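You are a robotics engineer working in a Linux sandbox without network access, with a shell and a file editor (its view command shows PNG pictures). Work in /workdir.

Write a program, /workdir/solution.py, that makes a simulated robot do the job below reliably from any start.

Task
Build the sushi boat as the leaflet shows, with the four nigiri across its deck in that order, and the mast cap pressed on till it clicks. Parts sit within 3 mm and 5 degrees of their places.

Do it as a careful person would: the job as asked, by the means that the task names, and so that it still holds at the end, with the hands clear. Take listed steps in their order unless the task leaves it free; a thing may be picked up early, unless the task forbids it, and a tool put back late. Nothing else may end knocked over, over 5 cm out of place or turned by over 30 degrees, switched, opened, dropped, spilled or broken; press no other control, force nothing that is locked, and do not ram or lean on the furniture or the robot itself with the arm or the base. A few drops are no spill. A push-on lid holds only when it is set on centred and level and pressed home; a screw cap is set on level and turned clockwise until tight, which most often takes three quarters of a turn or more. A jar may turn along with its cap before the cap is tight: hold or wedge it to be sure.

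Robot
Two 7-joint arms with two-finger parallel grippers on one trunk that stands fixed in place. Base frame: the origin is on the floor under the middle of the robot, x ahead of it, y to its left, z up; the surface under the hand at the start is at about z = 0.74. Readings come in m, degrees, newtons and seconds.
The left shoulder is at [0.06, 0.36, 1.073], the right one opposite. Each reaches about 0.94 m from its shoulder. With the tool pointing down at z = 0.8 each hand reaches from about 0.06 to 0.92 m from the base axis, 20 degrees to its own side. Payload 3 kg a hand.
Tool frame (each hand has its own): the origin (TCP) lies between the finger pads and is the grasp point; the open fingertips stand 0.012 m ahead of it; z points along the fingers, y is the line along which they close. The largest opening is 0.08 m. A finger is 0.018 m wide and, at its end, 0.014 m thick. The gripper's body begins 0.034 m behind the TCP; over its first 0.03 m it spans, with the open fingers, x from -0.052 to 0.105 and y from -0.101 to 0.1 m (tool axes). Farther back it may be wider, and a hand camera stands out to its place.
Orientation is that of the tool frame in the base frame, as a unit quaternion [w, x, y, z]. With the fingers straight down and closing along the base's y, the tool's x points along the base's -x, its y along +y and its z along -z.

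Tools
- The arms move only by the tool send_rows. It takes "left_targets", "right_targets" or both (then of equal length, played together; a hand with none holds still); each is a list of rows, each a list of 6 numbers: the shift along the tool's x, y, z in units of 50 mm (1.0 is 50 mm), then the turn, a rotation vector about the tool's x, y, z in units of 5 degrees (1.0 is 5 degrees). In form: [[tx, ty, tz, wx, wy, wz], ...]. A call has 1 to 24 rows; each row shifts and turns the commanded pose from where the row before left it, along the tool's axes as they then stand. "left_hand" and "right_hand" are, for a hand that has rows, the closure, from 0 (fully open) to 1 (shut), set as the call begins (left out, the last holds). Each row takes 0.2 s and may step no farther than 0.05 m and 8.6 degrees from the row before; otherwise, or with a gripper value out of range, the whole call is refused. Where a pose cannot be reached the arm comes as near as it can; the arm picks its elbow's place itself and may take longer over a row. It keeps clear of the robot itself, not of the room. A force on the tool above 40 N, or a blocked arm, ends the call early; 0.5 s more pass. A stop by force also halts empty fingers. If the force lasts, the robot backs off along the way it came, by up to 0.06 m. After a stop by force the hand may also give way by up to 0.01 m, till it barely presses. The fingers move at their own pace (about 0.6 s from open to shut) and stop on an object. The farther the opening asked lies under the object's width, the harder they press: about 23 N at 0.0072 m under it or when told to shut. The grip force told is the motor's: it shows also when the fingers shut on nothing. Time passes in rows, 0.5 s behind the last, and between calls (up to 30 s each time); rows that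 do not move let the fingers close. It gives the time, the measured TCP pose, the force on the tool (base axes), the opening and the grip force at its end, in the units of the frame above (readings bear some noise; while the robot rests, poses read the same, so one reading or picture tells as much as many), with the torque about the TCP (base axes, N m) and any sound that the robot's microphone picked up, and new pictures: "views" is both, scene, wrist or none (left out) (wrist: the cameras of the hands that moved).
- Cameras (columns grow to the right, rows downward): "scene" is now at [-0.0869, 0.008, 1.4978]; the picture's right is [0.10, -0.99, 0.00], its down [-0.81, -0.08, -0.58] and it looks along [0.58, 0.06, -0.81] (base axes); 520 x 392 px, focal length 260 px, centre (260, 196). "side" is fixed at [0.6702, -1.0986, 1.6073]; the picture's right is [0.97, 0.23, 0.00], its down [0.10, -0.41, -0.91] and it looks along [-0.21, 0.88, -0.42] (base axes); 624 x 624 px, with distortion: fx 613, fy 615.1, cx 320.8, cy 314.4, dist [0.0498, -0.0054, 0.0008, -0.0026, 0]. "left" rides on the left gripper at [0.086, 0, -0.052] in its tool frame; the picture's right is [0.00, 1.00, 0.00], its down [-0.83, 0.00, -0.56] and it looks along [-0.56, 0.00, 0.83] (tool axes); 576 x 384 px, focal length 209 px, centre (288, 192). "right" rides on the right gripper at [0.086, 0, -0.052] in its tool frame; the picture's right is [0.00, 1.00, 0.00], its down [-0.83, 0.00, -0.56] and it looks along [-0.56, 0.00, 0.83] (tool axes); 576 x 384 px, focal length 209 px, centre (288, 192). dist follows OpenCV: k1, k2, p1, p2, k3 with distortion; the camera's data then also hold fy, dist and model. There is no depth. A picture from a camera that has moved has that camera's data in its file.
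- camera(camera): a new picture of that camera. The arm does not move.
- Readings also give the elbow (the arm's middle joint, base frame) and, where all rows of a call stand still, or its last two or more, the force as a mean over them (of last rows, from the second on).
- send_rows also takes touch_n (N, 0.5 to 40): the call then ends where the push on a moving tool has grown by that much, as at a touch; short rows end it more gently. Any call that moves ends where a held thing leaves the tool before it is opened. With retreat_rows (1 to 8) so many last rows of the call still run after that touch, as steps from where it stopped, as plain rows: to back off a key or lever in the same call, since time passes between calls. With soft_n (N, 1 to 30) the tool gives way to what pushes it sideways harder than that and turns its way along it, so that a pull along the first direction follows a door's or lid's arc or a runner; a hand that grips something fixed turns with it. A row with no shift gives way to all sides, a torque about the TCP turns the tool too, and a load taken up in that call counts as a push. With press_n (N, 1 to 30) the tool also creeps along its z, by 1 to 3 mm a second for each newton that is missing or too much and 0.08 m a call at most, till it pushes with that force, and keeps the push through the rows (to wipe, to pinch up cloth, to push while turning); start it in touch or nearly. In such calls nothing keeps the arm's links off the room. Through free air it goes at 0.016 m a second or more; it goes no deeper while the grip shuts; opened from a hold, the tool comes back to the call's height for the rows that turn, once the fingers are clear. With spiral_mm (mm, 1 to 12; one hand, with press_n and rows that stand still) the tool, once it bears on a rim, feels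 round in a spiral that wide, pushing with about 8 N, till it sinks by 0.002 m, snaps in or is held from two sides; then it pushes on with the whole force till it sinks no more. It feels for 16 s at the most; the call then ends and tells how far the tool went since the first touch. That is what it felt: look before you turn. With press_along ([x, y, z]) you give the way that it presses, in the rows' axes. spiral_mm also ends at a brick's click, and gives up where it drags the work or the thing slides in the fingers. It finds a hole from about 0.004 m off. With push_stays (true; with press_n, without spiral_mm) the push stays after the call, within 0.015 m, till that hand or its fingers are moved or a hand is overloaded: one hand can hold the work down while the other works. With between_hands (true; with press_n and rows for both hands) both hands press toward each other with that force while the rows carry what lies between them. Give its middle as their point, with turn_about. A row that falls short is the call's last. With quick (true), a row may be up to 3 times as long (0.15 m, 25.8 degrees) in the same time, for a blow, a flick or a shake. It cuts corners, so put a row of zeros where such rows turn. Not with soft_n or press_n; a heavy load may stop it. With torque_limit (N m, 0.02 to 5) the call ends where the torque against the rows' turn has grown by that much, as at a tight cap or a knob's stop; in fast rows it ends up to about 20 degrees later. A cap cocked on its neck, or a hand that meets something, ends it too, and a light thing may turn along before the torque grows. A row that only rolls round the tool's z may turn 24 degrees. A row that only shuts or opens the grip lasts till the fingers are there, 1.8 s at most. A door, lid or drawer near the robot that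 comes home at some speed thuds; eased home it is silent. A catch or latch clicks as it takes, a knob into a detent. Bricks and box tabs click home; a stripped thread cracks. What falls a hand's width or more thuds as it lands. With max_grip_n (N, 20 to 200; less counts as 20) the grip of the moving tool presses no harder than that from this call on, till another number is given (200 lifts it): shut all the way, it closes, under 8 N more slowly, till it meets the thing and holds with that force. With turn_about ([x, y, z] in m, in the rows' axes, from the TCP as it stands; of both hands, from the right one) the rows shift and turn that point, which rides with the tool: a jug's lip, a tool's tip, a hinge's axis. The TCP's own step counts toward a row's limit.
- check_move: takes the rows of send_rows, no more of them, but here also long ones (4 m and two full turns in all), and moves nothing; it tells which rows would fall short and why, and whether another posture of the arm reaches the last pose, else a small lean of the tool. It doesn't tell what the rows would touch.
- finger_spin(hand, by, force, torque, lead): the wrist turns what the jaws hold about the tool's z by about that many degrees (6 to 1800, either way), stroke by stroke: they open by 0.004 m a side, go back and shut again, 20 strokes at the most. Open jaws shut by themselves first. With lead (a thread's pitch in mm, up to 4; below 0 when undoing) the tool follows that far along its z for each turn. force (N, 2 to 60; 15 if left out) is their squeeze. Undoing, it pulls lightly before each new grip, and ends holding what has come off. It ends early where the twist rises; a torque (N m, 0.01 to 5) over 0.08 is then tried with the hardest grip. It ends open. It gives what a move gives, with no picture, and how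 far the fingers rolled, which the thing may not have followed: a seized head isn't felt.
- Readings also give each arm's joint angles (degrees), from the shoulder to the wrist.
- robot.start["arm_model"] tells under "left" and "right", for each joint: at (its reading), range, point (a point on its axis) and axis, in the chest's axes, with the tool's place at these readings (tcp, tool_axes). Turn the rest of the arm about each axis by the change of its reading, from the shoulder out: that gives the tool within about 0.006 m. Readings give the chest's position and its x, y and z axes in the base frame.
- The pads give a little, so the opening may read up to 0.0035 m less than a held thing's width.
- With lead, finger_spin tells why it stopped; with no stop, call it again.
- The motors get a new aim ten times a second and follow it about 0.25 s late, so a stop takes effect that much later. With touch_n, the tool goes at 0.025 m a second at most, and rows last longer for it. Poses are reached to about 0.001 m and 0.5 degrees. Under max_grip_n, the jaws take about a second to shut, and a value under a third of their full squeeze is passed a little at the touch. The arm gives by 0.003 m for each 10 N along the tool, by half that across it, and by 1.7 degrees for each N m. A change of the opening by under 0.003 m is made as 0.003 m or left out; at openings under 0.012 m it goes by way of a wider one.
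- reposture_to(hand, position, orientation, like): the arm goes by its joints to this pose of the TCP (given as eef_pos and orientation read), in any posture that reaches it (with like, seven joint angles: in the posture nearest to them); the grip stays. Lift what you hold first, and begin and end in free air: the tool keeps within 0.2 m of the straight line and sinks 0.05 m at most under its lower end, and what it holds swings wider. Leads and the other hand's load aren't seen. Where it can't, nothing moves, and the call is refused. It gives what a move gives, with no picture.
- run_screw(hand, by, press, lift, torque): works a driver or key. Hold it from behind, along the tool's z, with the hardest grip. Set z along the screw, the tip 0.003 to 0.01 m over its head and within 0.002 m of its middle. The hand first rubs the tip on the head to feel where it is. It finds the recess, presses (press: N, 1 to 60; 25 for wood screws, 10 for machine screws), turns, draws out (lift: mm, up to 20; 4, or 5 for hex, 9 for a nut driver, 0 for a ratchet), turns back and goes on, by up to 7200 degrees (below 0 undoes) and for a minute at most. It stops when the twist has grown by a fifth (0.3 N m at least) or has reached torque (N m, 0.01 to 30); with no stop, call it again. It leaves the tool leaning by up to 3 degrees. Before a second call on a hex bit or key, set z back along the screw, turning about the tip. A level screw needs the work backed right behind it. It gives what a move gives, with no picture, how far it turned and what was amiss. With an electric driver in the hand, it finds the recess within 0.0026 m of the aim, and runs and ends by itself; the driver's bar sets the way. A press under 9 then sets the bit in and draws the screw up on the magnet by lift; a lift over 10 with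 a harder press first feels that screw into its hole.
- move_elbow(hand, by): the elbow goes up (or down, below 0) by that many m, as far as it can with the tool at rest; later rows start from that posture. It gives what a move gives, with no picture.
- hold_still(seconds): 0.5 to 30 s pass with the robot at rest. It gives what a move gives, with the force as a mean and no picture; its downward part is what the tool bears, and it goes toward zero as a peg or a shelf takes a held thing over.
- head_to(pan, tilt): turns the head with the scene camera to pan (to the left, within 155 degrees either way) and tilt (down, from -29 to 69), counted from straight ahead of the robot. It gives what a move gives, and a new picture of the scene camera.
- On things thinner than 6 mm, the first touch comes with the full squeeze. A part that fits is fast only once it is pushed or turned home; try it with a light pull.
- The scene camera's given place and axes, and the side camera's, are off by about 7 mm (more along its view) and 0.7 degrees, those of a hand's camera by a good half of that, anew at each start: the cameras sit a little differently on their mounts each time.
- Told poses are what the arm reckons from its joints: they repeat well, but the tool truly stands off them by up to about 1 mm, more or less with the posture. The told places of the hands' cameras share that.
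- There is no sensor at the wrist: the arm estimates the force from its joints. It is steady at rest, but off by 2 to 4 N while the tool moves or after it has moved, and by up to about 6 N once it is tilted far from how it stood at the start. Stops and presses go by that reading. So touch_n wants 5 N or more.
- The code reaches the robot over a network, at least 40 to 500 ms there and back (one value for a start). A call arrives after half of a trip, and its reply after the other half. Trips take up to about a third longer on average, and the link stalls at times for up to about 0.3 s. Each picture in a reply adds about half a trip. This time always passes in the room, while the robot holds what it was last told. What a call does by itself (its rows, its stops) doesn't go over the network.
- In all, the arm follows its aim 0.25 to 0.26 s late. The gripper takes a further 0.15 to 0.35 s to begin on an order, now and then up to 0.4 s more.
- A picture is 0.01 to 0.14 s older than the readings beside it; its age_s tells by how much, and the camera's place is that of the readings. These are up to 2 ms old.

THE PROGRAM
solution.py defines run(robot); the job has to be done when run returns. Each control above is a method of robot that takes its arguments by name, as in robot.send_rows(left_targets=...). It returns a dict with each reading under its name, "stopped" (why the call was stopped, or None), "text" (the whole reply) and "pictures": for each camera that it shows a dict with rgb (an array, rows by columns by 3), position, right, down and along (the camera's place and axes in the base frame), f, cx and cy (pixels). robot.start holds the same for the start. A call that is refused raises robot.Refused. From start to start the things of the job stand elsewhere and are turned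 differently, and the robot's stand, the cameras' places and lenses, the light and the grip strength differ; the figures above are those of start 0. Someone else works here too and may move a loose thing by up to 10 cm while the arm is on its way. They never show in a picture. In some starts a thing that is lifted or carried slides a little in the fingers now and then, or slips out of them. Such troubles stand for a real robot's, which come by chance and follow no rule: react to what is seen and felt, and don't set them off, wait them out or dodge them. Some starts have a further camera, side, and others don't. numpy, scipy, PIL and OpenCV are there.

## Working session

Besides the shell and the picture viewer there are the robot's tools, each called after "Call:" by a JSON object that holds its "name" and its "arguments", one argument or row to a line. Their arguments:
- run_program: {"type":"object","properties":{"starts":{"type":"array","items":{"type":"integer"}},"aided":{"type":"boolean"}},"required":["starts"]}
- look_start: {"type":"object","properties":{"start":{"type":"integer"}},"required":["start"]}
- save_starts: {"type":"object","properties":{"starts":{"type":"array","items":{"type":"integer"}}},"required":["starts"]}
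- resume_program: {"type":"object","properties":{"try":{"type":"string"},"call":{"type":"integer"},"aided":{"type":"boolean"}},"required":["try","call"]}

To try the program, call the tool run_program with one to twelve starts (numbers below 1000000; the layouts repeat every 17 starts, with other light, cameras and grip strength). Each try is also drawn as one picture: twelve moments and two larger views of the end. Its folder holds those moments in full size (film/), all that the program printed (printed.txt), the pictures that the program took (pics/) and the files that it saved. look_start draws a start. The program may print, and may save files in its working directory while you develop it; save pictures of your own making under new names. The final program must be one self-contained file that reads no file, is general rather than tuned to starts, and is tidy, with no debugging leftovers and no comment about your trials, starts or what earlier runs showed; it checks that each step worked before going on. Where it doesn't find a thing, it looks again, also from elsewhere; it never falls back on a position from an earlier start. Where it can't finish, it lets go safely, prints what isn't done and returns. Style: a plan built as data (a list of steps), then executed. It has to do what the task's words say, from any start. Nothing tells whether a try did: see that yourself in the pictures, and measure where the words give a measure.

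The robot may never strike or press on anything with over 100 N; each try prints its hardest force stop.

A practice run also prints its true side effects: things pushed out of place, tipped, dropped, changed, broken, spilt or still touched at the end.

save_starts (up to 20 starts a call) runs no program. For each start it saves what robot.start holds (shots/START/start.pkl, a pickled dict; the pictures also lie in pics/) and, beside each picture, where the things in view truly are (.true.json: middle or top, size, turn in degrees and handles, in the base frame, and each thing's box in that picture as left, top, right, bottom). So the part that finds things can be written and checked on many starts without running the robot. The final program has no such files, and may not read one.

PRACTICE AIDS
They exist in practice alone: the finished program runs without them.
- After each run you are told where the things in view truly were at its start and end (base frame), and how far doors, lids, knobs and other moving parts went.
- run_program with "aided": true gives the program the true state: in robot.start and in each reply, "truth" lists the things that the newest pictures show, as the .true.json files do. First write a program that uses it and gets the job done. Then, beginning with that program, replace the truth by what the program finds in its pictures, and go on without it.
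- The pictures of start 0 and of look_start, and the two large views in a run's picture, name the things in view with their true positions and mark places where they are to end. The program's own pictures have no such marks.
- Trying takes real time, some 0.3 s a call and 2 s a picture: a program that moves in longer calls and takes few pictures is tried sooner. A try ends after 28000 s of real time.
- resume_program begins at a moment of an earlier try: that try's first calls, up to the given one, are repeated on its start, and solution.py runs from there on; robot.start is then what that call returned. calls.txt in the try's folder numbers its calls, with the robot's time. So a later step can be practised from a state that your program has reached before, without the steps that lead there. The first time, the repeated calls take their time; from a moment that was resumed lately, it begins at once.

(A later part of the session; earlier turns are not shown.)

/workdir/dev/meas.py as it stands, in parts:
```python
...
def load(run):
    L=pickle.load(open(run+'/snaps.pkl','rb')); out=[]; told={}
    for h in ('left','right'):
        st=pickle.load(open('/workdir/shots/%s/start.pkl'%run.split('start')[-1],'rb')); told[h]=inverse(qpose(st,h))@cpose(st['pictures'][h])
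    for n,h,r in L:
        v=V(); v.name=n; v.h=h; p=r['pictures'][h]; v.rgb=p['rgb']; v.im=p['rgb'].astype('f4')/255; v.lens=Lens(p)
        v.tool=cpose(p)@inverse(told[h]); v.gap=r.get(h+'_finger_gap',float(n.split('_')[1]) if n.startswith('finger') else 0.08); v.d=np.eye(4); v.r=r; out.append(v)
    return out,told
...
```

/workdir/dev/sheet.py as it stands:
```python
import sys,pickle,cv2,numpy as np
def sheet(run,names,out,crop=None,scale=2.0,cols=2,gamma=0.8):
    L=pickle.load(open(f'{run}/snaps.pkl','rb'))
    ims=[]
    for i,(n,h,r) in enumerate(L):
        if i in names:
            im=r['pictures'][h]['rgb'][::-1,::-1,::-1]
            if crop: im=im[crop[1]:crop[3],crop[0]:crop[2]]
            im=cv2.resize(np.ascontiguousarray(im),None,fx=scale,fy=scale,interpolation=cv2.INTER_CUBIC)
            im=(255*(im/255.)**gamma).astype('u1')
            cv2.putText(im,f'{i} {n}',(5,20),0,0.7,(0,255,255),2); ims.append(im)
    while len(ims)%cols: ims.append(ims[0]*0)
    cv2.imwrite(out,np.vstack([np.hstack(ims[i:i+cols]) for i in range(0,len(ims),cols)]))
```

Call:
{"name": "run_program", "arguments": {
  "starts": [2],
  "aided": true
}}

```text
start 2: the program ran to its end; ended at 257 s after 204 calls; force stops 2, the hardest at 46 N; side effects: sb tuna broken; picture: runs/007_start2/film.png
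truly, at the start (base frame, m): boat hull middle [0.605, 0.024, 0.782], turned -90.0 degrees; bamboo deck middle [0.458, -0.065, 0.754], turned -90.0 degrees; boat cabin middle [0.571, 0.301, 0.763], turned 154.0 degrees; cabin roof middle [0.597, 0.471, 0.756], turned 114.0 degrees; boat railing middle [0.376, -0.298, 0.752], turned 92.0 degrees; boat railing middle [0.482, -0.296, 0.752], turned 82.0 degrees; boat mast middle [0.575, -0.335, 0.834], turned -90.0 degrees; boat sail middle [0.66, -0.297, 0.809], turned -90.0 degrees; tuna nigiri middle [0.641, 0.39, 0.753], turned 1.0 degrees; omelette nigiri middle [0.393, 0.44, 0.753], turned -70.0 degrees; prawn nigiri middle [0.393, 0.254, 0.753], turned 176.0 degrees; mackerel nigiri middle [0.664, 0.3, 0.753], turned -16.0 degrees; mast cap middle [0.765, -0.254, 0.749], turned 61.0 degrees; sushi slate middle [0.46, 0.3, 0.746], turned -90.0 degrees; sushi boat leaflet middle [0.897, 0.031, 0.873], turned -95.0 degrees
truly, at the end (base frame, m): boat hull middle [0.6, 0.017, 0.782], turned -90.0 degrees; bamboo deck middle [0.6, 0.064, 0.794], turned -90.0 degrees; boat cabin middle [0.601, 0.211, 0.815], turned 90.0 degrees; cabin roof middle [0.601, 0.211, 0.846], turned -179.0 degrees; boat railing middle [0.661, 0.062, 0.804], turned -90.0 degrees; boat railing middle [0.539, 0.063, 0.804], turned 90.0 degrees; boat mast middle [0.458, -0.202, 0.752], turned 163.0 degrees; boat sail middle [0.66, -0.297, 0.809], turned -90.0 degrees; tuna nigiri middle [0.601, 0.124, 0.805], turned -90.0 degrees; omelette nigiri middle [0.601, 0.087, 0.805], turned -90.0 degrees; prawn nigiri middle [0.6, 0.037, 0.805], turned 88.0 degrees; mackerel nigiri middle [0.664, 0.3, 0.753], turned -16.0 degrees; mast cap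 middle [0.765, -0.254, 0.749], turned 61.0 degrees; sushi slate middle [0.46, 0.3, 0.746], turned -90.0 degrees; sushi boat leaflet middle [0.897, 0.031, 0.873], turned -95.0 degrees
 0.001]
left_contact_force: [-0.8, 0.0, 0.8]
left_moment: [-0.02, -0.05, -0.03]
left_finger_gap: 0.0594
left_finger_force: 0.0
left_joint angles: [32.4, 39.3, 1.0, 103.0, -1.2, 37.5, -55.8]
left_elbow: [0.281
  rel to target [ 0.5 -0.5 -6.4]
move left [0.6051 0.0021 0.8052] [ 0.  -0.5  0.3] 0.44 F [-2.1, -0.3, 2.2] gap 0.068 0.2 None 225.8 
move left [0.6051 0.0021 0.8552] [-0.2  0.4  0.2] 0.23 F [0.3, 0.2, -0.7] gap 0.0684 0.0 None 227.2 
move left [0.6051 0.0021 1.    ] [-0.2  0.1  0.1] 0.23 F [-0.3, -0.2, -1.0] gap 0.0684 0.1 None 228.8 
rep left [0.4  0.45 1.  ] [ 0.5  0.4 -0.1  0.1 -0.3 -0. ] [ 1. -0. -1.  0. -1. -0.  0.] None 231.2
move left [0.4  0.45 1.  ] [-0.1  0.   0.3] 0.26 F [0.2, 0.0, 0.4] gap 0.0684 0.0 None 232.4 
===== mast
rep right [ 0.575 -0.335  1.02 ] [ 0.2 -0.1 -0.2 -0.2 -0.2  0. ] [ 1.  0. -1. -0. -0.  0.  0.] None 237.0
move right [ 0.575  -0.335   0.9505] [-0.2 -0.1 -0.2] 0.16 F [0.1, -0.6, -0.1] gap 0.0248 0.1 None 238.4 
move right [ 0.575  -0.335   0.9505] [-0.3 -0.1 -0.1] 0.16 F [0.1, -0.5, -0.1] gap 0.0299 0.0 None 240.4 
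move right [ 0.575  -0.335   0.9005] [0.4 0.  0.1] 0.16 F [-0.3, 0.5, 1.7] gap 0.0299 0.0 None 242.0 
move right [ 0.575  -0.335   0.9005] [0.4 0.  0.1] 0.16 F [-0.3, 0.5, 1.7] gap 0.0079 44.7 None 244.6 
move right [ 0.575  -0.335   0.9605] [0.1 0.  0.1] 0.16 F [1.2, -0.7, -1.1] gap 0.0079 44.8 None 246.5 
move right [ 0.575 -0.335  1.02 ] [-0.1  0.  -0.2] 0.26 F [1.1, -0.8, -0.8] gap 0.0079 45.4 None 247.7 
rep right [ 0.605 -0.089  1.02 ] [ 0.1 -1.4  0.3 -0.1 -0.1 -0.1] [-1.  0.  1. -0. -0.  0.  0.] None 249.3
move right [ 0.6051 -0.0889  0.9792] [0.2 0.2 0.3] 0.26 F [0.8, -0.4, 2.0] gap 0.0079 45.0 None 250.7 
move right [ 0.6051 -0.0889  0.9332] [ 1.   0.7 29.6] 0.32 F [0.6, -1.0, 0.0] gap 0.0079 45.1 stopped in row 6 (right hand): the force on the tool changed by as much as was asked; the commanded pose now lies on the row's line, as far along as the tool got 252.8 
time_s: 252.8
left_eef_pos: [0.4001, 0.4499, 1.0004]
left_orientation: [0.002, 0.001, 1.0, 0.0]
left_contact_force: [-0.5, -0.7, -0.6]
left_moment: [0.03, -0.1, -0.2]
left_finger_gap: 0.0684
left_finger_force: 0.0
left_joint angles: [-13.8, -29.7, -1.1, 159.3, -0.7, 50.2, -14.4]
left_elbow: [-0.0231
  rel to target [ 1.   0.7 23.6]
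move right [ 0.6061 -0.0882  0.9628] [-0.8 -0.7 -0.4] 0.11 F [0.8, -0.8, 0.1] gap 0.0299 0.1 None 255.1 
move right [ 0.6061 -0.0882  1.0128] [-1.2 -0.7 -0.4] 0.11 F [-0.2, -0.6, -0.6] gap 0.0299 0.0 None 256.5
```

```bash
cd /workdir; grep -v '^left_\|^right_\|^time_s' runs/007_start2/printed.txt | cut -c1-190 | head -170
```

```text
rep left [0.4  0.45 1.  ] [ 0.1  0.4 -0.1  0.1 -0.1 -0. ] [ 1. -0. -1.  0. -0. -0.  0.] None 1.6
===== deck
rep right [ 0.458 -0.165  0.93 ] [ 0.4 -0.2  0.   0.   0.   0.1] [-7. -0.  7.  0.  1. -0. -1.] None 3.3
move right [ 0.458  -0.1653  0.8165] [-0.1 -0.2 -0.2] 0.11 F [0.9, 0.3, -0.6] gap 0.0799 0.1 None 4.9 
move right [ 0.458  -0.1653  0.8165] [-0.1 -0.2 -0.1] 0.0 F [1.0, 0.3, -0.7] gap 0.0295 0.1 None 7.3 
move right [ 0.458  -0.1653  0.7665] [-0.1  0.2  0.1] 0.0 F [0.7, -1.2, 0.0] gap 0.0295 0.1 None 8.8 
move right [ 0.458  -0.1653  0.7665] [-0.2  0.2  0.1] 0.0 F [1.0, -1.0, 0.3] gap 0.0076 45.0 None 11.4 
move right [ 0.458  -0.1653  0.8265] [-0.2 -0.5  0.7] 0.34 F [0.3, -0.5, -1.2] gap 0.0076 45.1 None 13.3 
move right [ 0.458  -0.1653  0.93  ] [-0.1 -0.5 -0.3] 0.26 F [0.8, -0.3, -1.8] gap 0.0076 45.1 None 14.7 
rep right [ 0.605 -0.029  0.93 ] [ 0.   0.3  0.3  0.1  0.1 -0. ] [-0.  0.  0. -0. -0.  0.  0.] None 16.6
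move right [ 0.6051 -0.0292  0.8352] [-0.1 -0.3 -0.3] 0.2 F [1.3, -0.5, -1.7] gap 0.0076 45.1 None 18.2 
move right [ 0.6051 -0.0292  0.7992] [ 0.2 -0.4  7.2] 0.16 F [-0.8, 0.2, 3.1] gap 0.0076 44.8 stopped in row 8 (right hand): the force on the tool changed by as much as was asked; the comman
  rel to target [ 0.2 -0.4  1.2]
move right [ 0.6053 -0.0296  0.8064] [0. 0. 0.] 0.11 F [0.1, 0.9, 1.3] gap 0.0198 0.0 None 23.0 
move right [ 0.6053 -0.0296  0.8564] [-0.5 -0.1  0.3] 0.11 F [1.0, -0.1, -2.3] gap 0.0198 0.0 None 24.4 
===== rail0
move right [ 0.6053 -0.0296  0.93  ] [-0.7  0.2 -0.4] 0.2 F [-0.7, -1.3, -1.2] gap 0.0198 0.1 None 25.6 
rep right [ 0.376 -0.298  0.93 ] [-0.1 -0.4  0.1 -0.3 -0.2  0.4] [ 0. -0. -0.  0. -0. -0.  1.] None 28.1
move right [ 0.376  -0.298   0.8115] [-0.1 -0.2 -0.4] 0.34 F [0.7, 0.6, 0.5] gap 0.0198 0.1 None 29.7 
move right [ 0.376  -0.298   0.8115] [-0.1 -0.1 -0.3] 0.26 F [0.7, 0.7, 0.6] gap 0.0346 0.1 None 31.7 
move right [ 0.376  -0.298   0.7615] [ 0.1  0.2 -0.1] 0.26 F [0.6, -0.9, 1.5] gap 0.0346 0.1 None 33.3 
move right [ 0.376  -0.298   0.7615] [0.1 0.2 0.1] 0.24 F [-0.1, -1.3, 0.7] gap 0.0112 45.2 None 35.8 
move right [ 0.376  -0.298   0.8215] [-0.6  0.1 -0.1] 0.24 F [0.4, 0.2, -0.4] gap 0.0112 45.1 None 37.6 
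move right [ 0.376 -0.298  0.93 ] [-0.7 -0.1  0.3] 0.34 F [-0.1, -1.4, -1.4] gap 0.0112 44.9 None 38.9 
rep right [0.667 0.071 0.93 ] [ 0.4 -0.5 -0.2  0.4 -0.1  0.3] [-1. -0.  2.  0. -1. -1.  1.] None 43.3
move right [0.6667 0.0711 0.8422] [-0.3 -0.1 -0. ] 0.34 F [0.8, 0.4, 0.1] gap 0.0112 45.5 None 44.9 
move right [0.6667 0.0711 0.8062] [ 0.  -0.4 12.8] 0.34 F [0.4, -0.4, 0.5] gap 0.0112 45.0 stopped in row 7 (right hand): the force on the tool changed by as much as was asked; the commanded
  rel to target [ 0.  -0.4  6.8]
move right [0.6667 0.0707 0.819 ] [0.  0.  0.1] 0.0 F [0.5, -0.4, 0.6] gap 0.0248 0.1 None 49.4 
move right [0.6667 0.0707 0.869 ] [-0.1  0.2  0.5] 0.0 F [1.2, -1.7, -0.8] gap 0.0248 0.1 None 50.8 
===== rail1
move right [0.6667 0.0707 0.93  ] [-0.7  0.4  0.2] 0.0 F [1.1, 0.1, -0.2] gap 0.0248 0.0 None 52.0 
rep right [ 0.482 -0.296  0.93 ] [ 0.   0.   0.1  0.2 -0.   0. ] [ 4. -0. -4.  0. -1. -0.  1.] None 55.0
move right [ 0.482  -0.296   0.8115] [-0.1  0.1 -0.1] 0.12 F [-1.2, -0.5, 0.0] gap 0.0248 0.1 None 56.6 
move right [ 0.482  -0.296   0.8115] [-0.3  0.3  0. ] 0.12 F [-1.3, -0.5, 0.1] gap 0.0349 0.2 None 58.6 
move right [ 0.482  -0.296   0.7615] [0.1 0.4 0.2] 0.23 F [0.8, -0.7, 0.8] gap 0.0349 0.0 None 60.1 
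move right [ 0.482  -0.296   0.7615] [0.  0.4 0.3] 0.23 F [0.5, -0.9, 0.7] gap 0.0112 45.1 None 62.7 
move right [ 0.482  -0.296   0.8215] [-0.3  0.5 -0.1] 0.23 F [0.9, 0.1, -1.2] gap 0.0112 45.2 None 64.4 
move right [ 0.482 -0.296  0.93 ] [-0.7 -0.3  0.4] 0.12 F [1.7, -0.2, -0.4] gap 0.0112 45.4 None 65.8 
rep right [0.544 0.071 0.93 ] [-0.  -0.3 -0.1  0.2  0.  -0.2] [-1. -0.  2.  0. -1. -0.  0.] None 68.7
move right [0.5435 0.0711 0.8422] [-0.3 -0.2 -0.2] 0.23 F [2.1, 0.7, -0.1] gap 0.0112 44.8 None 71.0 
move right [0.5435 0.0711 0.8062] [ 0.5 -0.1 16.5] 0.23 F [0.3, 0.0, -0.1] gap 0.0112 44.3 stopped in row 6 (right hand): the force on the tool changed by as much as was asked; the commanded
  rel to target [ 0.5 -0.1 10.5]
move right [0.544  0.071  0.8227] [0. 0. 0.] 0.0 F [0.2, 0.1, 0.1] gap 0.0248 0.1 None 75.4 
move right [0.544  0.071  0.8727] [-0.2 -0.5  0.8] 0.0 F [1.0, -1.4, -1.0] gap 0.0248 0.0 None 76.8 
move right [0.544 0.071 1.02 ] [0.2 0.  0.1] 0.0 F [0.8, 0.3, 0.0] gap 0.0248 0.0 None 78.4 
rep right [ 0.35 -0.45  1.02] [ 0.4 -0.2  0.1 -0.2  0.   0.2] [ 1.  0. -1. -0. -0.  0.  0.] None 81.0
move right [ 0.35 -0.45  1.02] [-0.2 -0.1  0.1] 0.2 F [2.1, -0.9, -1.0] gap 0.0248 0.0 None 82.2 
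===== cabin
rep left [0.571 0.301 0.93 ] [-0.8 -0.4  0.2 -0.1 -0.1  0. ] [-3.  0.  3.  0. -1. -0.  1.] None 84.2
move left [0.571  0.301  0.8185] [ 0.   0.5 -0.1] 0.16 F [-1.4, 0.7, -0.1] gap 0.0799 0.0 None 85.8 
move left [0.571  0.301  0.8185] [-0.1  0.5  0. ] 0.16 F [-1.6, 0.9, -0.1] gap 0.0698 0.2 None 87.8 
move left [0.571  0.301  0.7685] [-0.2  0.8 13.7] 0.17 F [-0.6, 2.4, 2.0] gap 0.0698 0.1 stopped in row 3 (left hand): the force on the tool passed its limit at 40 N (the readings are from a
move left [0.5708 0.3018 0.7822] [ 0.  -0.3  0.1] 0.28 F [-0.3, 0.3, 0.2] gap 0.0428 44.8 None 91.7 
move left [0.571  0.301  0.8285] [0.4 0.1 0.3] 0.29 F [-1.8, -0.3, -1.4] gap 0.0428 44.8 None 93.4 
move left [0.571 0.301 0.93 ] [ 0.6 -1.   0.3] 0.35 F [-0.6, -0.3, -1.1] gap 0.0428 44.5 None 94.8 
rep left [0.605 0.219 0.93 ] [-0.2 -0.1  0.   0.  -0.2 -0.1] [-3.  0.  3.  0. -1. -0.  1.] None 96.9
move left [0.6051 0.2191 0.8492] [0.  0.4 0.1] 0.3 F [0.0, 1.4, 0.3] gap 0.0428 45.3 None 98.5 
move left [0.6051 0.2191 0.8132] [ 0.  -0.5 21.1] 0.2 F [-1.0, -0.2, 0.4] gap 0.0428 44.8 stopped in row 5 (left hand): the force on the tool changed by as much as was asked; the commanded p
  rel to target [ 0.  -0.5 15.1]
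move left [0.6051 0.2186 0.8343] [0.  0.  0.1] 0.11 F [-1.0, -0.2, 0.2] gap 0.0601 0.1 None 102.5 
move left [0.6051 0.2186 0.8843] [-0.2  0.5 -0.2] 0.11 F [-0.9, 0.2, 0.7] gap 0.0601 0.1 None 103.9 
===== roof
move left [0.6051 0.2186 0.93  ] [-0.2  0.6 -0.4] 0.11 F [-0.9, 0.6, 0.0] gap 0.0601 0.0 None 105.1 
rep left [0.597 0.471 0.93 ] [-0.2 -0.3  0.4  0.   0.   0.1] [-0. -0.  0.  0. -0. -0. -0.] None 108.0
move left [0.597 0.471 0.804] [ 0.2 -0.1 -0.1] 0.12 F [-1.1, 1.0, -0.4] gap 0.0601 0.0 None 109.8 
move left [0.597 0.471 0.804] [ 0.1  0.  -0.1] 0.12 F [-1.4, 1.0, -0.2] gap 0.0749 0.1 None 111.7 
move left [0.597 0.471 0.754] [0.1 0.  0. ] 0.12 F [-1.6, 0.0, 0.8] gap 0.0749 0.0 None 113.2 
move left [0.597 0.471 0.754] [0.1 0.  0.2] 0.12 F [-1.7, -0.1, 0.8] gap 0.0533 44.8 None 115.8 
move left [0.597 0.471 0.814] [ 0.4 -0.1  0.2] 0.12 F [-1.3, -0.2, 0.1] gap 0.0529 44.4 None 117.5 
move left [0.597 0.471 0.93 ] [-0.1  0.1  0. ] 0.01 F [-0.4, 0.3, -1.3] gap 0.0529 43.8 None 119.0 
rep left [0.605 0.219 0.93 ] [-0.5 -0.1 -0.2  0.2 -0.2  0.2] [-3.  0.  3. -0. -1.  0.  0.] None 121.9
move left [0.6051 0.2191 0.8727] [0.3 0.  2.7] 0.14 F [-2.6, -0.4, 2.4] gap 0.0 34.4 stopped in row 4 (left hand): the held thing left the tool; the commanded pose is now the measured one 12
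move left [0.6051 0.2191 0.8367] [ 0.6 -0.2 38.7] 0.18 F [-0.9, 1.1, 0.7] gap 0.0 34.9 stopped in row 2 (left hand): the force on the tool changed by as much as was asked; the commanded pose
  rel to target [ 0.6 -0.2 32.7]
move left [0.6057 0.2189 0.8754] [0. 0. 0.] 0.0 F [-0.7, 0.9, 0.0] gap 0.0706 0.1 None 127.8 
move left [0.6057 0.2189 0.9254] [-0.9 -0.1 -0.5] 0.0 F [-0.7, -0.3, 0.2] gap 0.0706 0.1 None 129.2 
===== tuna
move left [0.6057 0.2189 0.93  ] [-0.5 -0.3 -1. ] 0.0 F [-1.4, -0.4, -1.1] gap 0.0706 0.1 None 130.2 
rep left [0.641 0.39  0.93 ] [-0.1  0.3  0.3 -0.   0.2 -0.1] [ 1.  0. -1. -0.  1.  0. -0.] None 132.7
move left [0.641  0.39   0.8105] [-0.2 -0.1 -0.2] 0.27 F [-0.5, -0.7, -0.8] gap 0.0706 0.0 None 134.3 
move left [0.641  0.39   0.8105] [ 0.  -0.2  0.1] 0.27 F [-0.5, -0.5, -0.7] gap 0.0785 0.1 None 136.1 
move left [0.641  0.39   0.7605] [0.2 0.1 0.2] 0.27 F [-0.8, -0.3, -0.1] gap 0.0785 0.1 None 137.7 
move left [0.641  0.39   0.7605] [0.3 0.1 0.7] 0.27 F [-0.5, -0.5, -0.4] gap 0.0356 36.2 stopped in row 3 (left hand): the held thing left the tool; the commanded pose is now the measured on
move left [0.641  0.39   0.8205] [-0.5 -0.1  0.3] 0.18 F [-0.5, 0.2, -1.5] gap 0.0306 36.2 None 141.4 
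move left [0.641 0.39  0.93 ] [-1.   0.7  0.1] 0.12 F [-0.6, 0.1, -1.1] gap 0.0306 36.7 None 142.8 
rep left [0.605 0.14  0.93 ] [-0.3  0.5 -0.1  0.1 -0.2 -0.2] [-1.  0.  1. -0. -0.  0.  0.] None 145.1
move left [0.6051 0.1401 0.8412] [-0.2  0.1  0.1] 0.2 F [-0.8, -0.6, 0.4] gap 0.0306 36.0 None 146.7 
move left [0.6051 0.1401 0.8052] [-0.6  0.2  7.7] 0.2 F [-1.5, 1.0, 1.7] gap 0.0306 35.9 stopped in row 8 (left hand): the force on the tool changed by as much as was asked; the commanded po
  rel to target [-0.6  0.2  1.7]
move left [0.6045 0.1403 0.8129] [0. 0. 0.] 0.0 F [-1.8, 0.8, 1.3] gap 0.0677 0.0 None 151.4 
move left [0.6045 0.1403 0.8629] [ 0.2 -0.4  0. ] 0.08 F [-0.2, 1.0, 0.0] gap 0.0677 0.1 None 152.8 
===== omelette
move left [0.6045 0.1403 0.93  ] [ 0.8 -0.3 -0.4] 0.0 F [-0.4, 0.9, -0.8] gap 0.0677 0.1 None 154.0 
rep left [0.393 0.44  0.93 ] [ 0.1 -0.3  0.2 -0.3 -0.1  0. ] [-1. -0.  1.  0.  1. -0. -1.] None 156.2
move left [0.393  0.44   0.8105] [ 0.1  0.  -0.1] 0.26 F [-0.8, 0.0, 1.1] gap 0.0677 0.1 None 157.8 
move left [0.393  0.44   0.8105] [0. 0. 0.] 0.26 F [-0.7, -0.2, 0.9] gap 0.0778 0.1 None 159.8 
move left [0.393  0.44   0.7605] [ 0.3 -0.2 -0.2] 0.05 F [-1.1, 0.2, 0.7] gap 0.0778 0.2 None 161.3 
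move left [0.393  0.44   0.7605] [ 0.3 -0.2  0. ] 0.05 F [-1.1, 0.2, 0.9] gap 0.0569 5.5 None 163.9 
move left [0.393  0.44   0.8205] [-0.6  0.1 -0.1] 0.05 F [-0.3, -0.2, -1.5] gap 0.0569 5.6 None 165.7 
move left [0.393 0.44  0.93 ] [-0.5 -0.2 -0.1] 0.12 F [-0.9, -0.4, -1.9] gap 0.0569 5.4 None 167.0 
rep left [0.605 0.094 0.93 ] [-0.3 -0.4  0.2  0.2 -0.1 -0.1] [-1.  0.  1.  0. -0.  0.  0.] None 169.4
move left [0.6051 0.0941 0.8412] [ 0.5  0.2 -0.2] 0.35 F [-1.2, 0.8, 0.2] gap 0.0569 5.1 None 171.0 
move left [0.6051 0.0941 0.8052] [0.3 0.3 6.8] 0.28 F [-0.5, -0.5, 0.3] gap 0.0569 5.5 stopped in row 8 (left hand): the force on the tool changed by as much as was asked; the commanded pose
  rel to target [0.3 0.3 0.8]
move left [0.6054 0.0944 0.812 ] [0. 0. 0.] 0.14 F [-0.4, -0.3, 0.4] gap 0.0677 0.0 None 175.9 
move left [0.6054 0.0944 0.862 ] [-0.6 -0.4  0.4] 0.0 F [-1.3, -0.2, 0.4] gap 0.0677 0.1 None 177.3 
===== prawn
move left [0.6054 0.0944 0.93  ] [-0.7 -0.8 -0.1] 0.08 F [-0.9, 0.0, -1.0] gap 0.0677 0.1 None 178.5 
rep left [0.393 0.254 0.93 ] [ 0.5 -0.3  0.1 -0.2 -0.2 -0.1] [-2. -0.  3.  0.  1. -0. -1.] None 181.1
move left [0.393  0.254  0.8105] [-0.6 -0.3  0.4] 0.17 F [-0.6, 0.5, -0.2] gap 0.0677 0.0 None 182.7 
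move left [0.393  0.254  0.8105] [-0.7 -0.3  0.4] 0.17 F [-0.6, 0.4, -0.2] gap 0.0778 0.0 None 184.7 
move left [0.393  0.254  0.7605] [-0.1 -0.1 -0.1] 0.17 F [-1.1, 0.9, 0.5] gap 0.0778 0.0 None 186.2 
move left [0.393  0.254  0.7605] [ 0.  -0.1  0. ] 0.21 F [-0.9, 0.9, 0.9] gap 0.0583 1.9 None 188.8 
move left [0.393  0.254  0.8205] [-0.2 -0.1  0.5] 0.21 F [-1.0, -0.2, -0.4] gap 0.0583 2.0 None 190.8 
move left [0.393 0.254 0.93 ] [-0.6  0.2  0.3] 0.21 F [-1.5, 1.2, 0.0] gap 0.0583 2.4 None 192.1 
rep left [0.605 0.048 0.93 ] [-0.1  0.   0.7  0.  -0.2  0. ] [-1.  0.  2.  0. -1. -0.  0.] None 194.7
move left [0.6051 0.0481 0.8412] [ 0.1  0.2 -0.3] 0.3 F [-0.2, 0.2, -0.1] gap 0.0583 1.5 None 196.2 
move left [0.6051 0.0481 0.8052] [-0.2 -0.1  3.3] 0.3 F [-1.4, -0.4, 0.3] gap 0.0583 1.9 stopped in row 8 (left hand): the force on the tool changed by as much as was asked; the commanded po
  rel to target [-0.2 -0.1 -2.7]
move left [0.6049 0.048  0.8085] [0.1 0.  0.5] 0.0 F [-0.8, -0.1, -0.7] gap 0.0684 0.0 None 201.2 
move left [0.6049 0.048  0.8585] [ 0.3 -0.2  0.9] 0.0 F [-0.3, -0.3, -0.5] gap 0.0684 0.0 None 202.6 
===== mackerel
move left [0.6049 0.048  0.93  ] [-0.4 -0.3  0.6] 0.0 F [-0.1, -0.2, -1.9] gap 0.0684 0.1 None 203.8 
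rep left [0.664 0.3   0.93 ] [ 0.3  0.2 -0.3 -0.1  0.1 -0. ] [-0. -0.  0. -0. -0.  0.  0.] None 205.9
move left [0.664  0.3    0.8105] [ 0.3 -0.1 -0.3] 0.27 F [-0.3, 0.4, -0.2] gap 0.0684 0.1 None 207.5 
move left [0.664  0.3    0.8105] [ 0.3 -0.1 -0.2] 0.33 F [-0.2, 0.5, -0.2] gap 0.0785 0.0 None 209.3 
move left [0.664  0.3    0.7605] [ 7.5  4.3 27.7] 4.42 F [-1.4, 0.2, 0.3] gap 0.0785 0.0 stopped in row 4 (left hand): the force on the tool passed its limit at 46 N (the readings are from a
move left [0.6715 0.3043 0.7882] [0.3 1.8 0.2] 0.78 F [0.2, 1.0, -0.3] gap 0.0594 0.0 None 213.3 
move left [0.664  0.3    0.8205] [ 0.7  1.2 -0.4] 0.71 F [-1.4, -0.6, 0.5] gap 0.0594 0.1 None 214.8 
move left [0.664 0.3   0.93 ] [-0.4  0.  -0.7] 0.71 F [-0.5, 0.1, -0.4] gap 0.0594 0.0 None 216.2 
rep left [0.605 0.002 0.93 ] [ 0.5  0.2 -0.6 -0.2  0.  -0.2] [-0. -0. -0.  0. -0. -0.  0.] None 218.9
move left [0.6051 0.0021 0.8412] [ 0.  -0.3 -0. ] 0.23 F [0.3, 0.4, 0.0] gap 0.0594 0.0 None 221.2 
move left [0.6051 0.0021 0.8052] [ 0.5 -0.5 -0.4] 0.23 F [-0.8, 0.0, 0.8] gap 0.0594 0.0 None 223.6 
  rel to target [ 0.5 -0.5 -6.4]
move left [0.6051 0.0021 0.8052] [ 0.  -0.5  0.3] 0.44 F [-2.1, -0.3, 2.2] gap 0.068 0.2 None 225.8 
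move left [0.6051 0.0021 0.8552] [-0.2  0.4  0.2] 0.23 F [0.3, 0.2, -0.7] gap 0.0684 0.0 None 227.2 
move left [0.6051 0.0021 1.    ] [-0.2  0.1  0.1] 0.23 F [-0.3, -0.2, -1.0] gap 0.0684 0.1 None 228.8 
rep left [0.4  0.45 1.  ] [ 0.5  0.4 -0.1  0.1 -0.3 -0. ] [ 1. -0. -1.  0. -1. -0.  0.] None 231.2
move left [0.4  0.45 1.  ] [-0.1  0.   0.3] 0.26 F [0.2, 0.0, 0.4] gap 0.0684 0.0 None 232.4 
===== mast
rep right [ 0.575 -0.335  1.02 ] [ 0.2 -0.1 -0.2 -0.2 -0.2  0. ] [ 1.  0. -1. -0. -0.  0.  0.] None 237.0
move right [ 0.575  -0.335   0.9505] [-0.2 -0.1 -0.2] 0.16 F [0.1, -0.6, -0.1] gap 0.0248 0.1 None 238.4 
move right [ 0.575  -0.335   0.9505] [-0.3 -0.1 -0.1] 0.16 F [0.1, -0.5, -0.1] gap 0.0299 0.0 None 240.4 
move right [ 0.575  -0.335   0.9005] [0.4 0.  0.1] 0.16 F [-0.3, 0.5, 1.7] gap 0.0299 0.0 None 242.0 
move right [ 0.575  -0.335   0.9005] [0.4 0.  0.1] 0.16 F [-0.3, 0.5, 1.7] gap 0.0079 44.7 None 244.6 
move right [ 0.575  -0.335   0.9605] [0.1 0.  0.1] 0.16 F [1.2, -0.7, -1.1] gap 0.0079 44.8 None 246.5 
move right [ 0.575 -0.335  1.02 ] [-0.1  0.  -0.2] 0.26 F [1.1, -0.8, -0.8] gap 0.0079 45.4 None 247.7 
rep right [ 0.605 -0.089  1.02 ] [ 0.1 -1.4  0.3 -0.1 -0.1 -0.1] [-1.  0.  1. -0. -0.  0.  0.] None 249.3
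move right [ 0.6051 -0.0889  0.9792] [0.2 0.2 0.3] 0.26 F [0.8, -0.4, 2.0] gap 0.0079 45.0 None 250.7 
move right [ 0.6051 -0.0889  0.9332] [ 1.   0.7 29.6] 0.32 F [0.6, -1.0, 0.0] gap 0.0079 45.1 stopped in row 6 (right hand): the force on the tool changed by as much as was asked; the comman
  rel to target [ 1.   0.7 23.6]
move right [ 0.6061 -0.0882  0.9628] [-0.8 -0.7 -0.4] 0.11 F [0.8, -0.8, 0.1] gap 0.0299 0.1 None 255.1 
move right [ 0.6061 -0.0882  1.0128] [-1.2 -0.7 -0.4] 0.11 F [-0.2, -0.6, -0.6] gap 0.0299 0.0 None 256.5 
```

View /workdir/runs/007_start2/film.png

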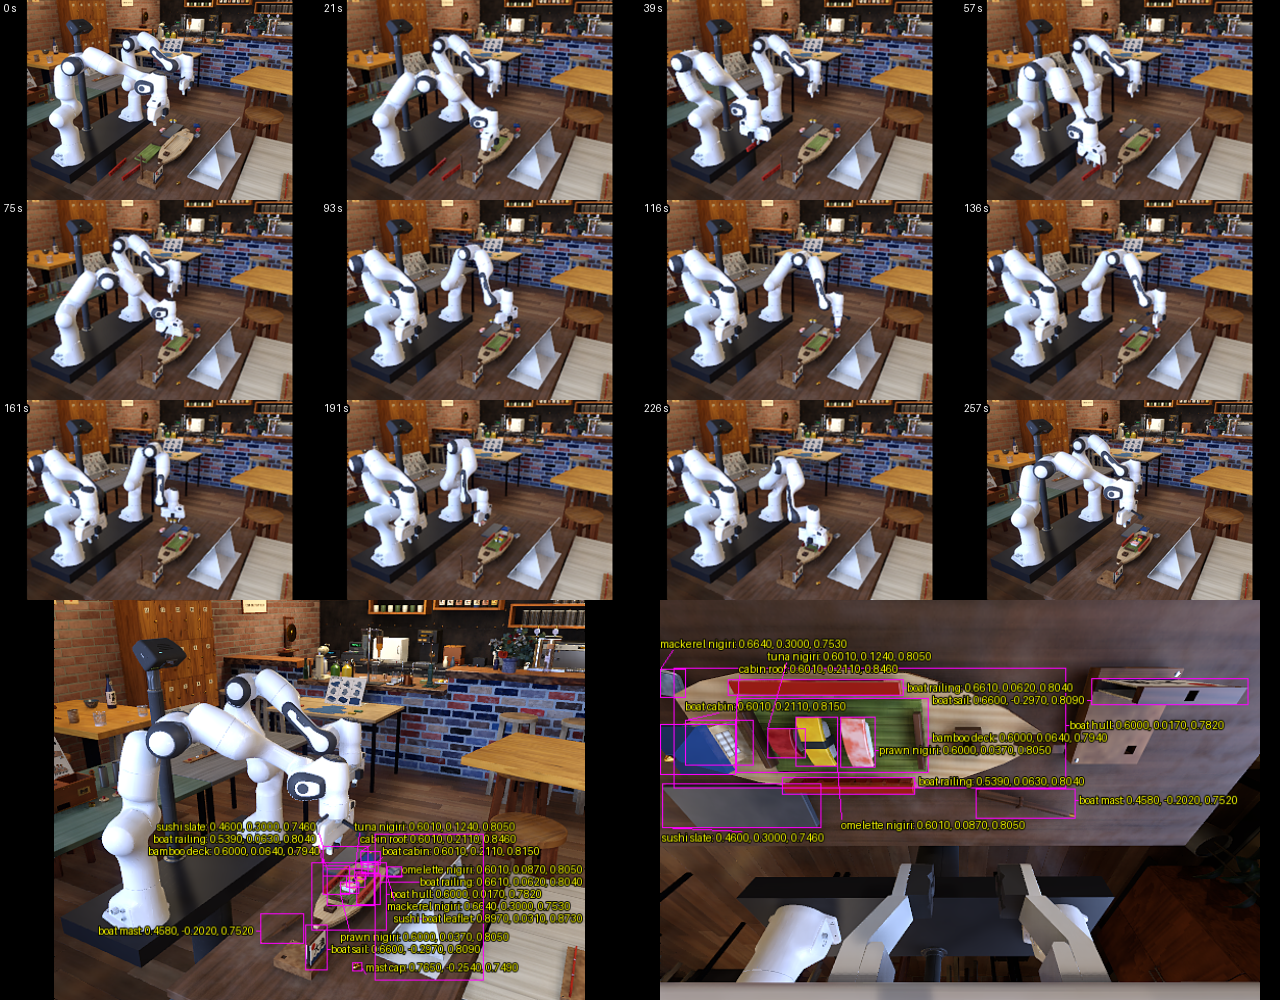

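```bash
cd /workdir; python3 - <<'E'
exec(open('dev/sheet.py').read())
L=pickle.load(open('runs/007_start2/snaps.pkl','rb'))
print([(i,n) for i,(n,h,r) in enumerate(L)])
sheet('runs/007_start2',[1,3,4,5,6,8,10,11,12,13,18,19,20],'v/a.png',scale=0.9,cols=3)
sheet('runs/007_start2',[23,24,25,26,27,28,29,30,31,32,33,34],'v/b.png',scale=0.9,cols=3)
E
```

```text
[(0, 'deck_pre'), (1, 'deck_at'), (2, 'deck_shut'), (3, 'deck_up'), (4, 'deck_hover'), (5, 'deck_down'), (6, 'deck_done'), (7, 'rail0_pre'), (8, 'rail0_at'), (9, 'rail0_shut'), (10, 'rail0_up'), (11, 'rail0_hover'), (12, 'rail0_down'), (13, 'rail0_done'), (14, 'rail1_pre'), (15, 'rail1_at'), (16, 'rail1_shut'), (17, 'rail1_up'), (18, 'rail1_hover'), (19, 'rail1_down'), (20, 'rail1_done'), (21, 'cabin_pre'), (22, 'cabin_at'), (23, 'cabin_shut'), (24, 'cabin_up'), (25, 'cabin_hover'), (26, 'cabin_down'), (27, 'cabin_done'), (28, 'roof_pre'), (29, 'roof_at'), (30, 'roof_shut'), (31, 'roof_up'), (32, 'roof_hover'), (33, 'roof_down'), (34, 'roof_done'), (35, 'tuna_pre'), (36, 'tuna_at'), (37, 'tuna_shut'), (38, 'tuna_up'), (39, 'tuna_hover'), (40, 'tuna_down'), (41, 'tuna_done'), (42, 'omelette_pre'), (43, 'omelette_at'), (44, 'omelette_shut'), (45, 'omelette_up'), (46, 'omelette_hover'), (47, 'omelette_down'), (48, 'omelette_done'), (49, 'prawn_pre'), (50, 'prawn_at'), (51, 'prawn_shut'), (52, 'prawn_up'), (53, 'prawn_hover'), (54, 'prawn_down'), (55, 'prawn_done'), (56, 'mackerel_pre'), (57, 'mackerel_at'), (58, 'mackerel_shut'), (59, 'mackerel_up'), (60, 'mackerel_hover'), (61, 'mackerel_down'), (62, 'mackerel_done'), (63, 'mast_pre'), (64, 'mast_at'), (65, 'mast_shut'), (66, 'mast_up'), (67, 'mast_hover'), (68, 'mast_down'), (69, 'mast_done')]
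```

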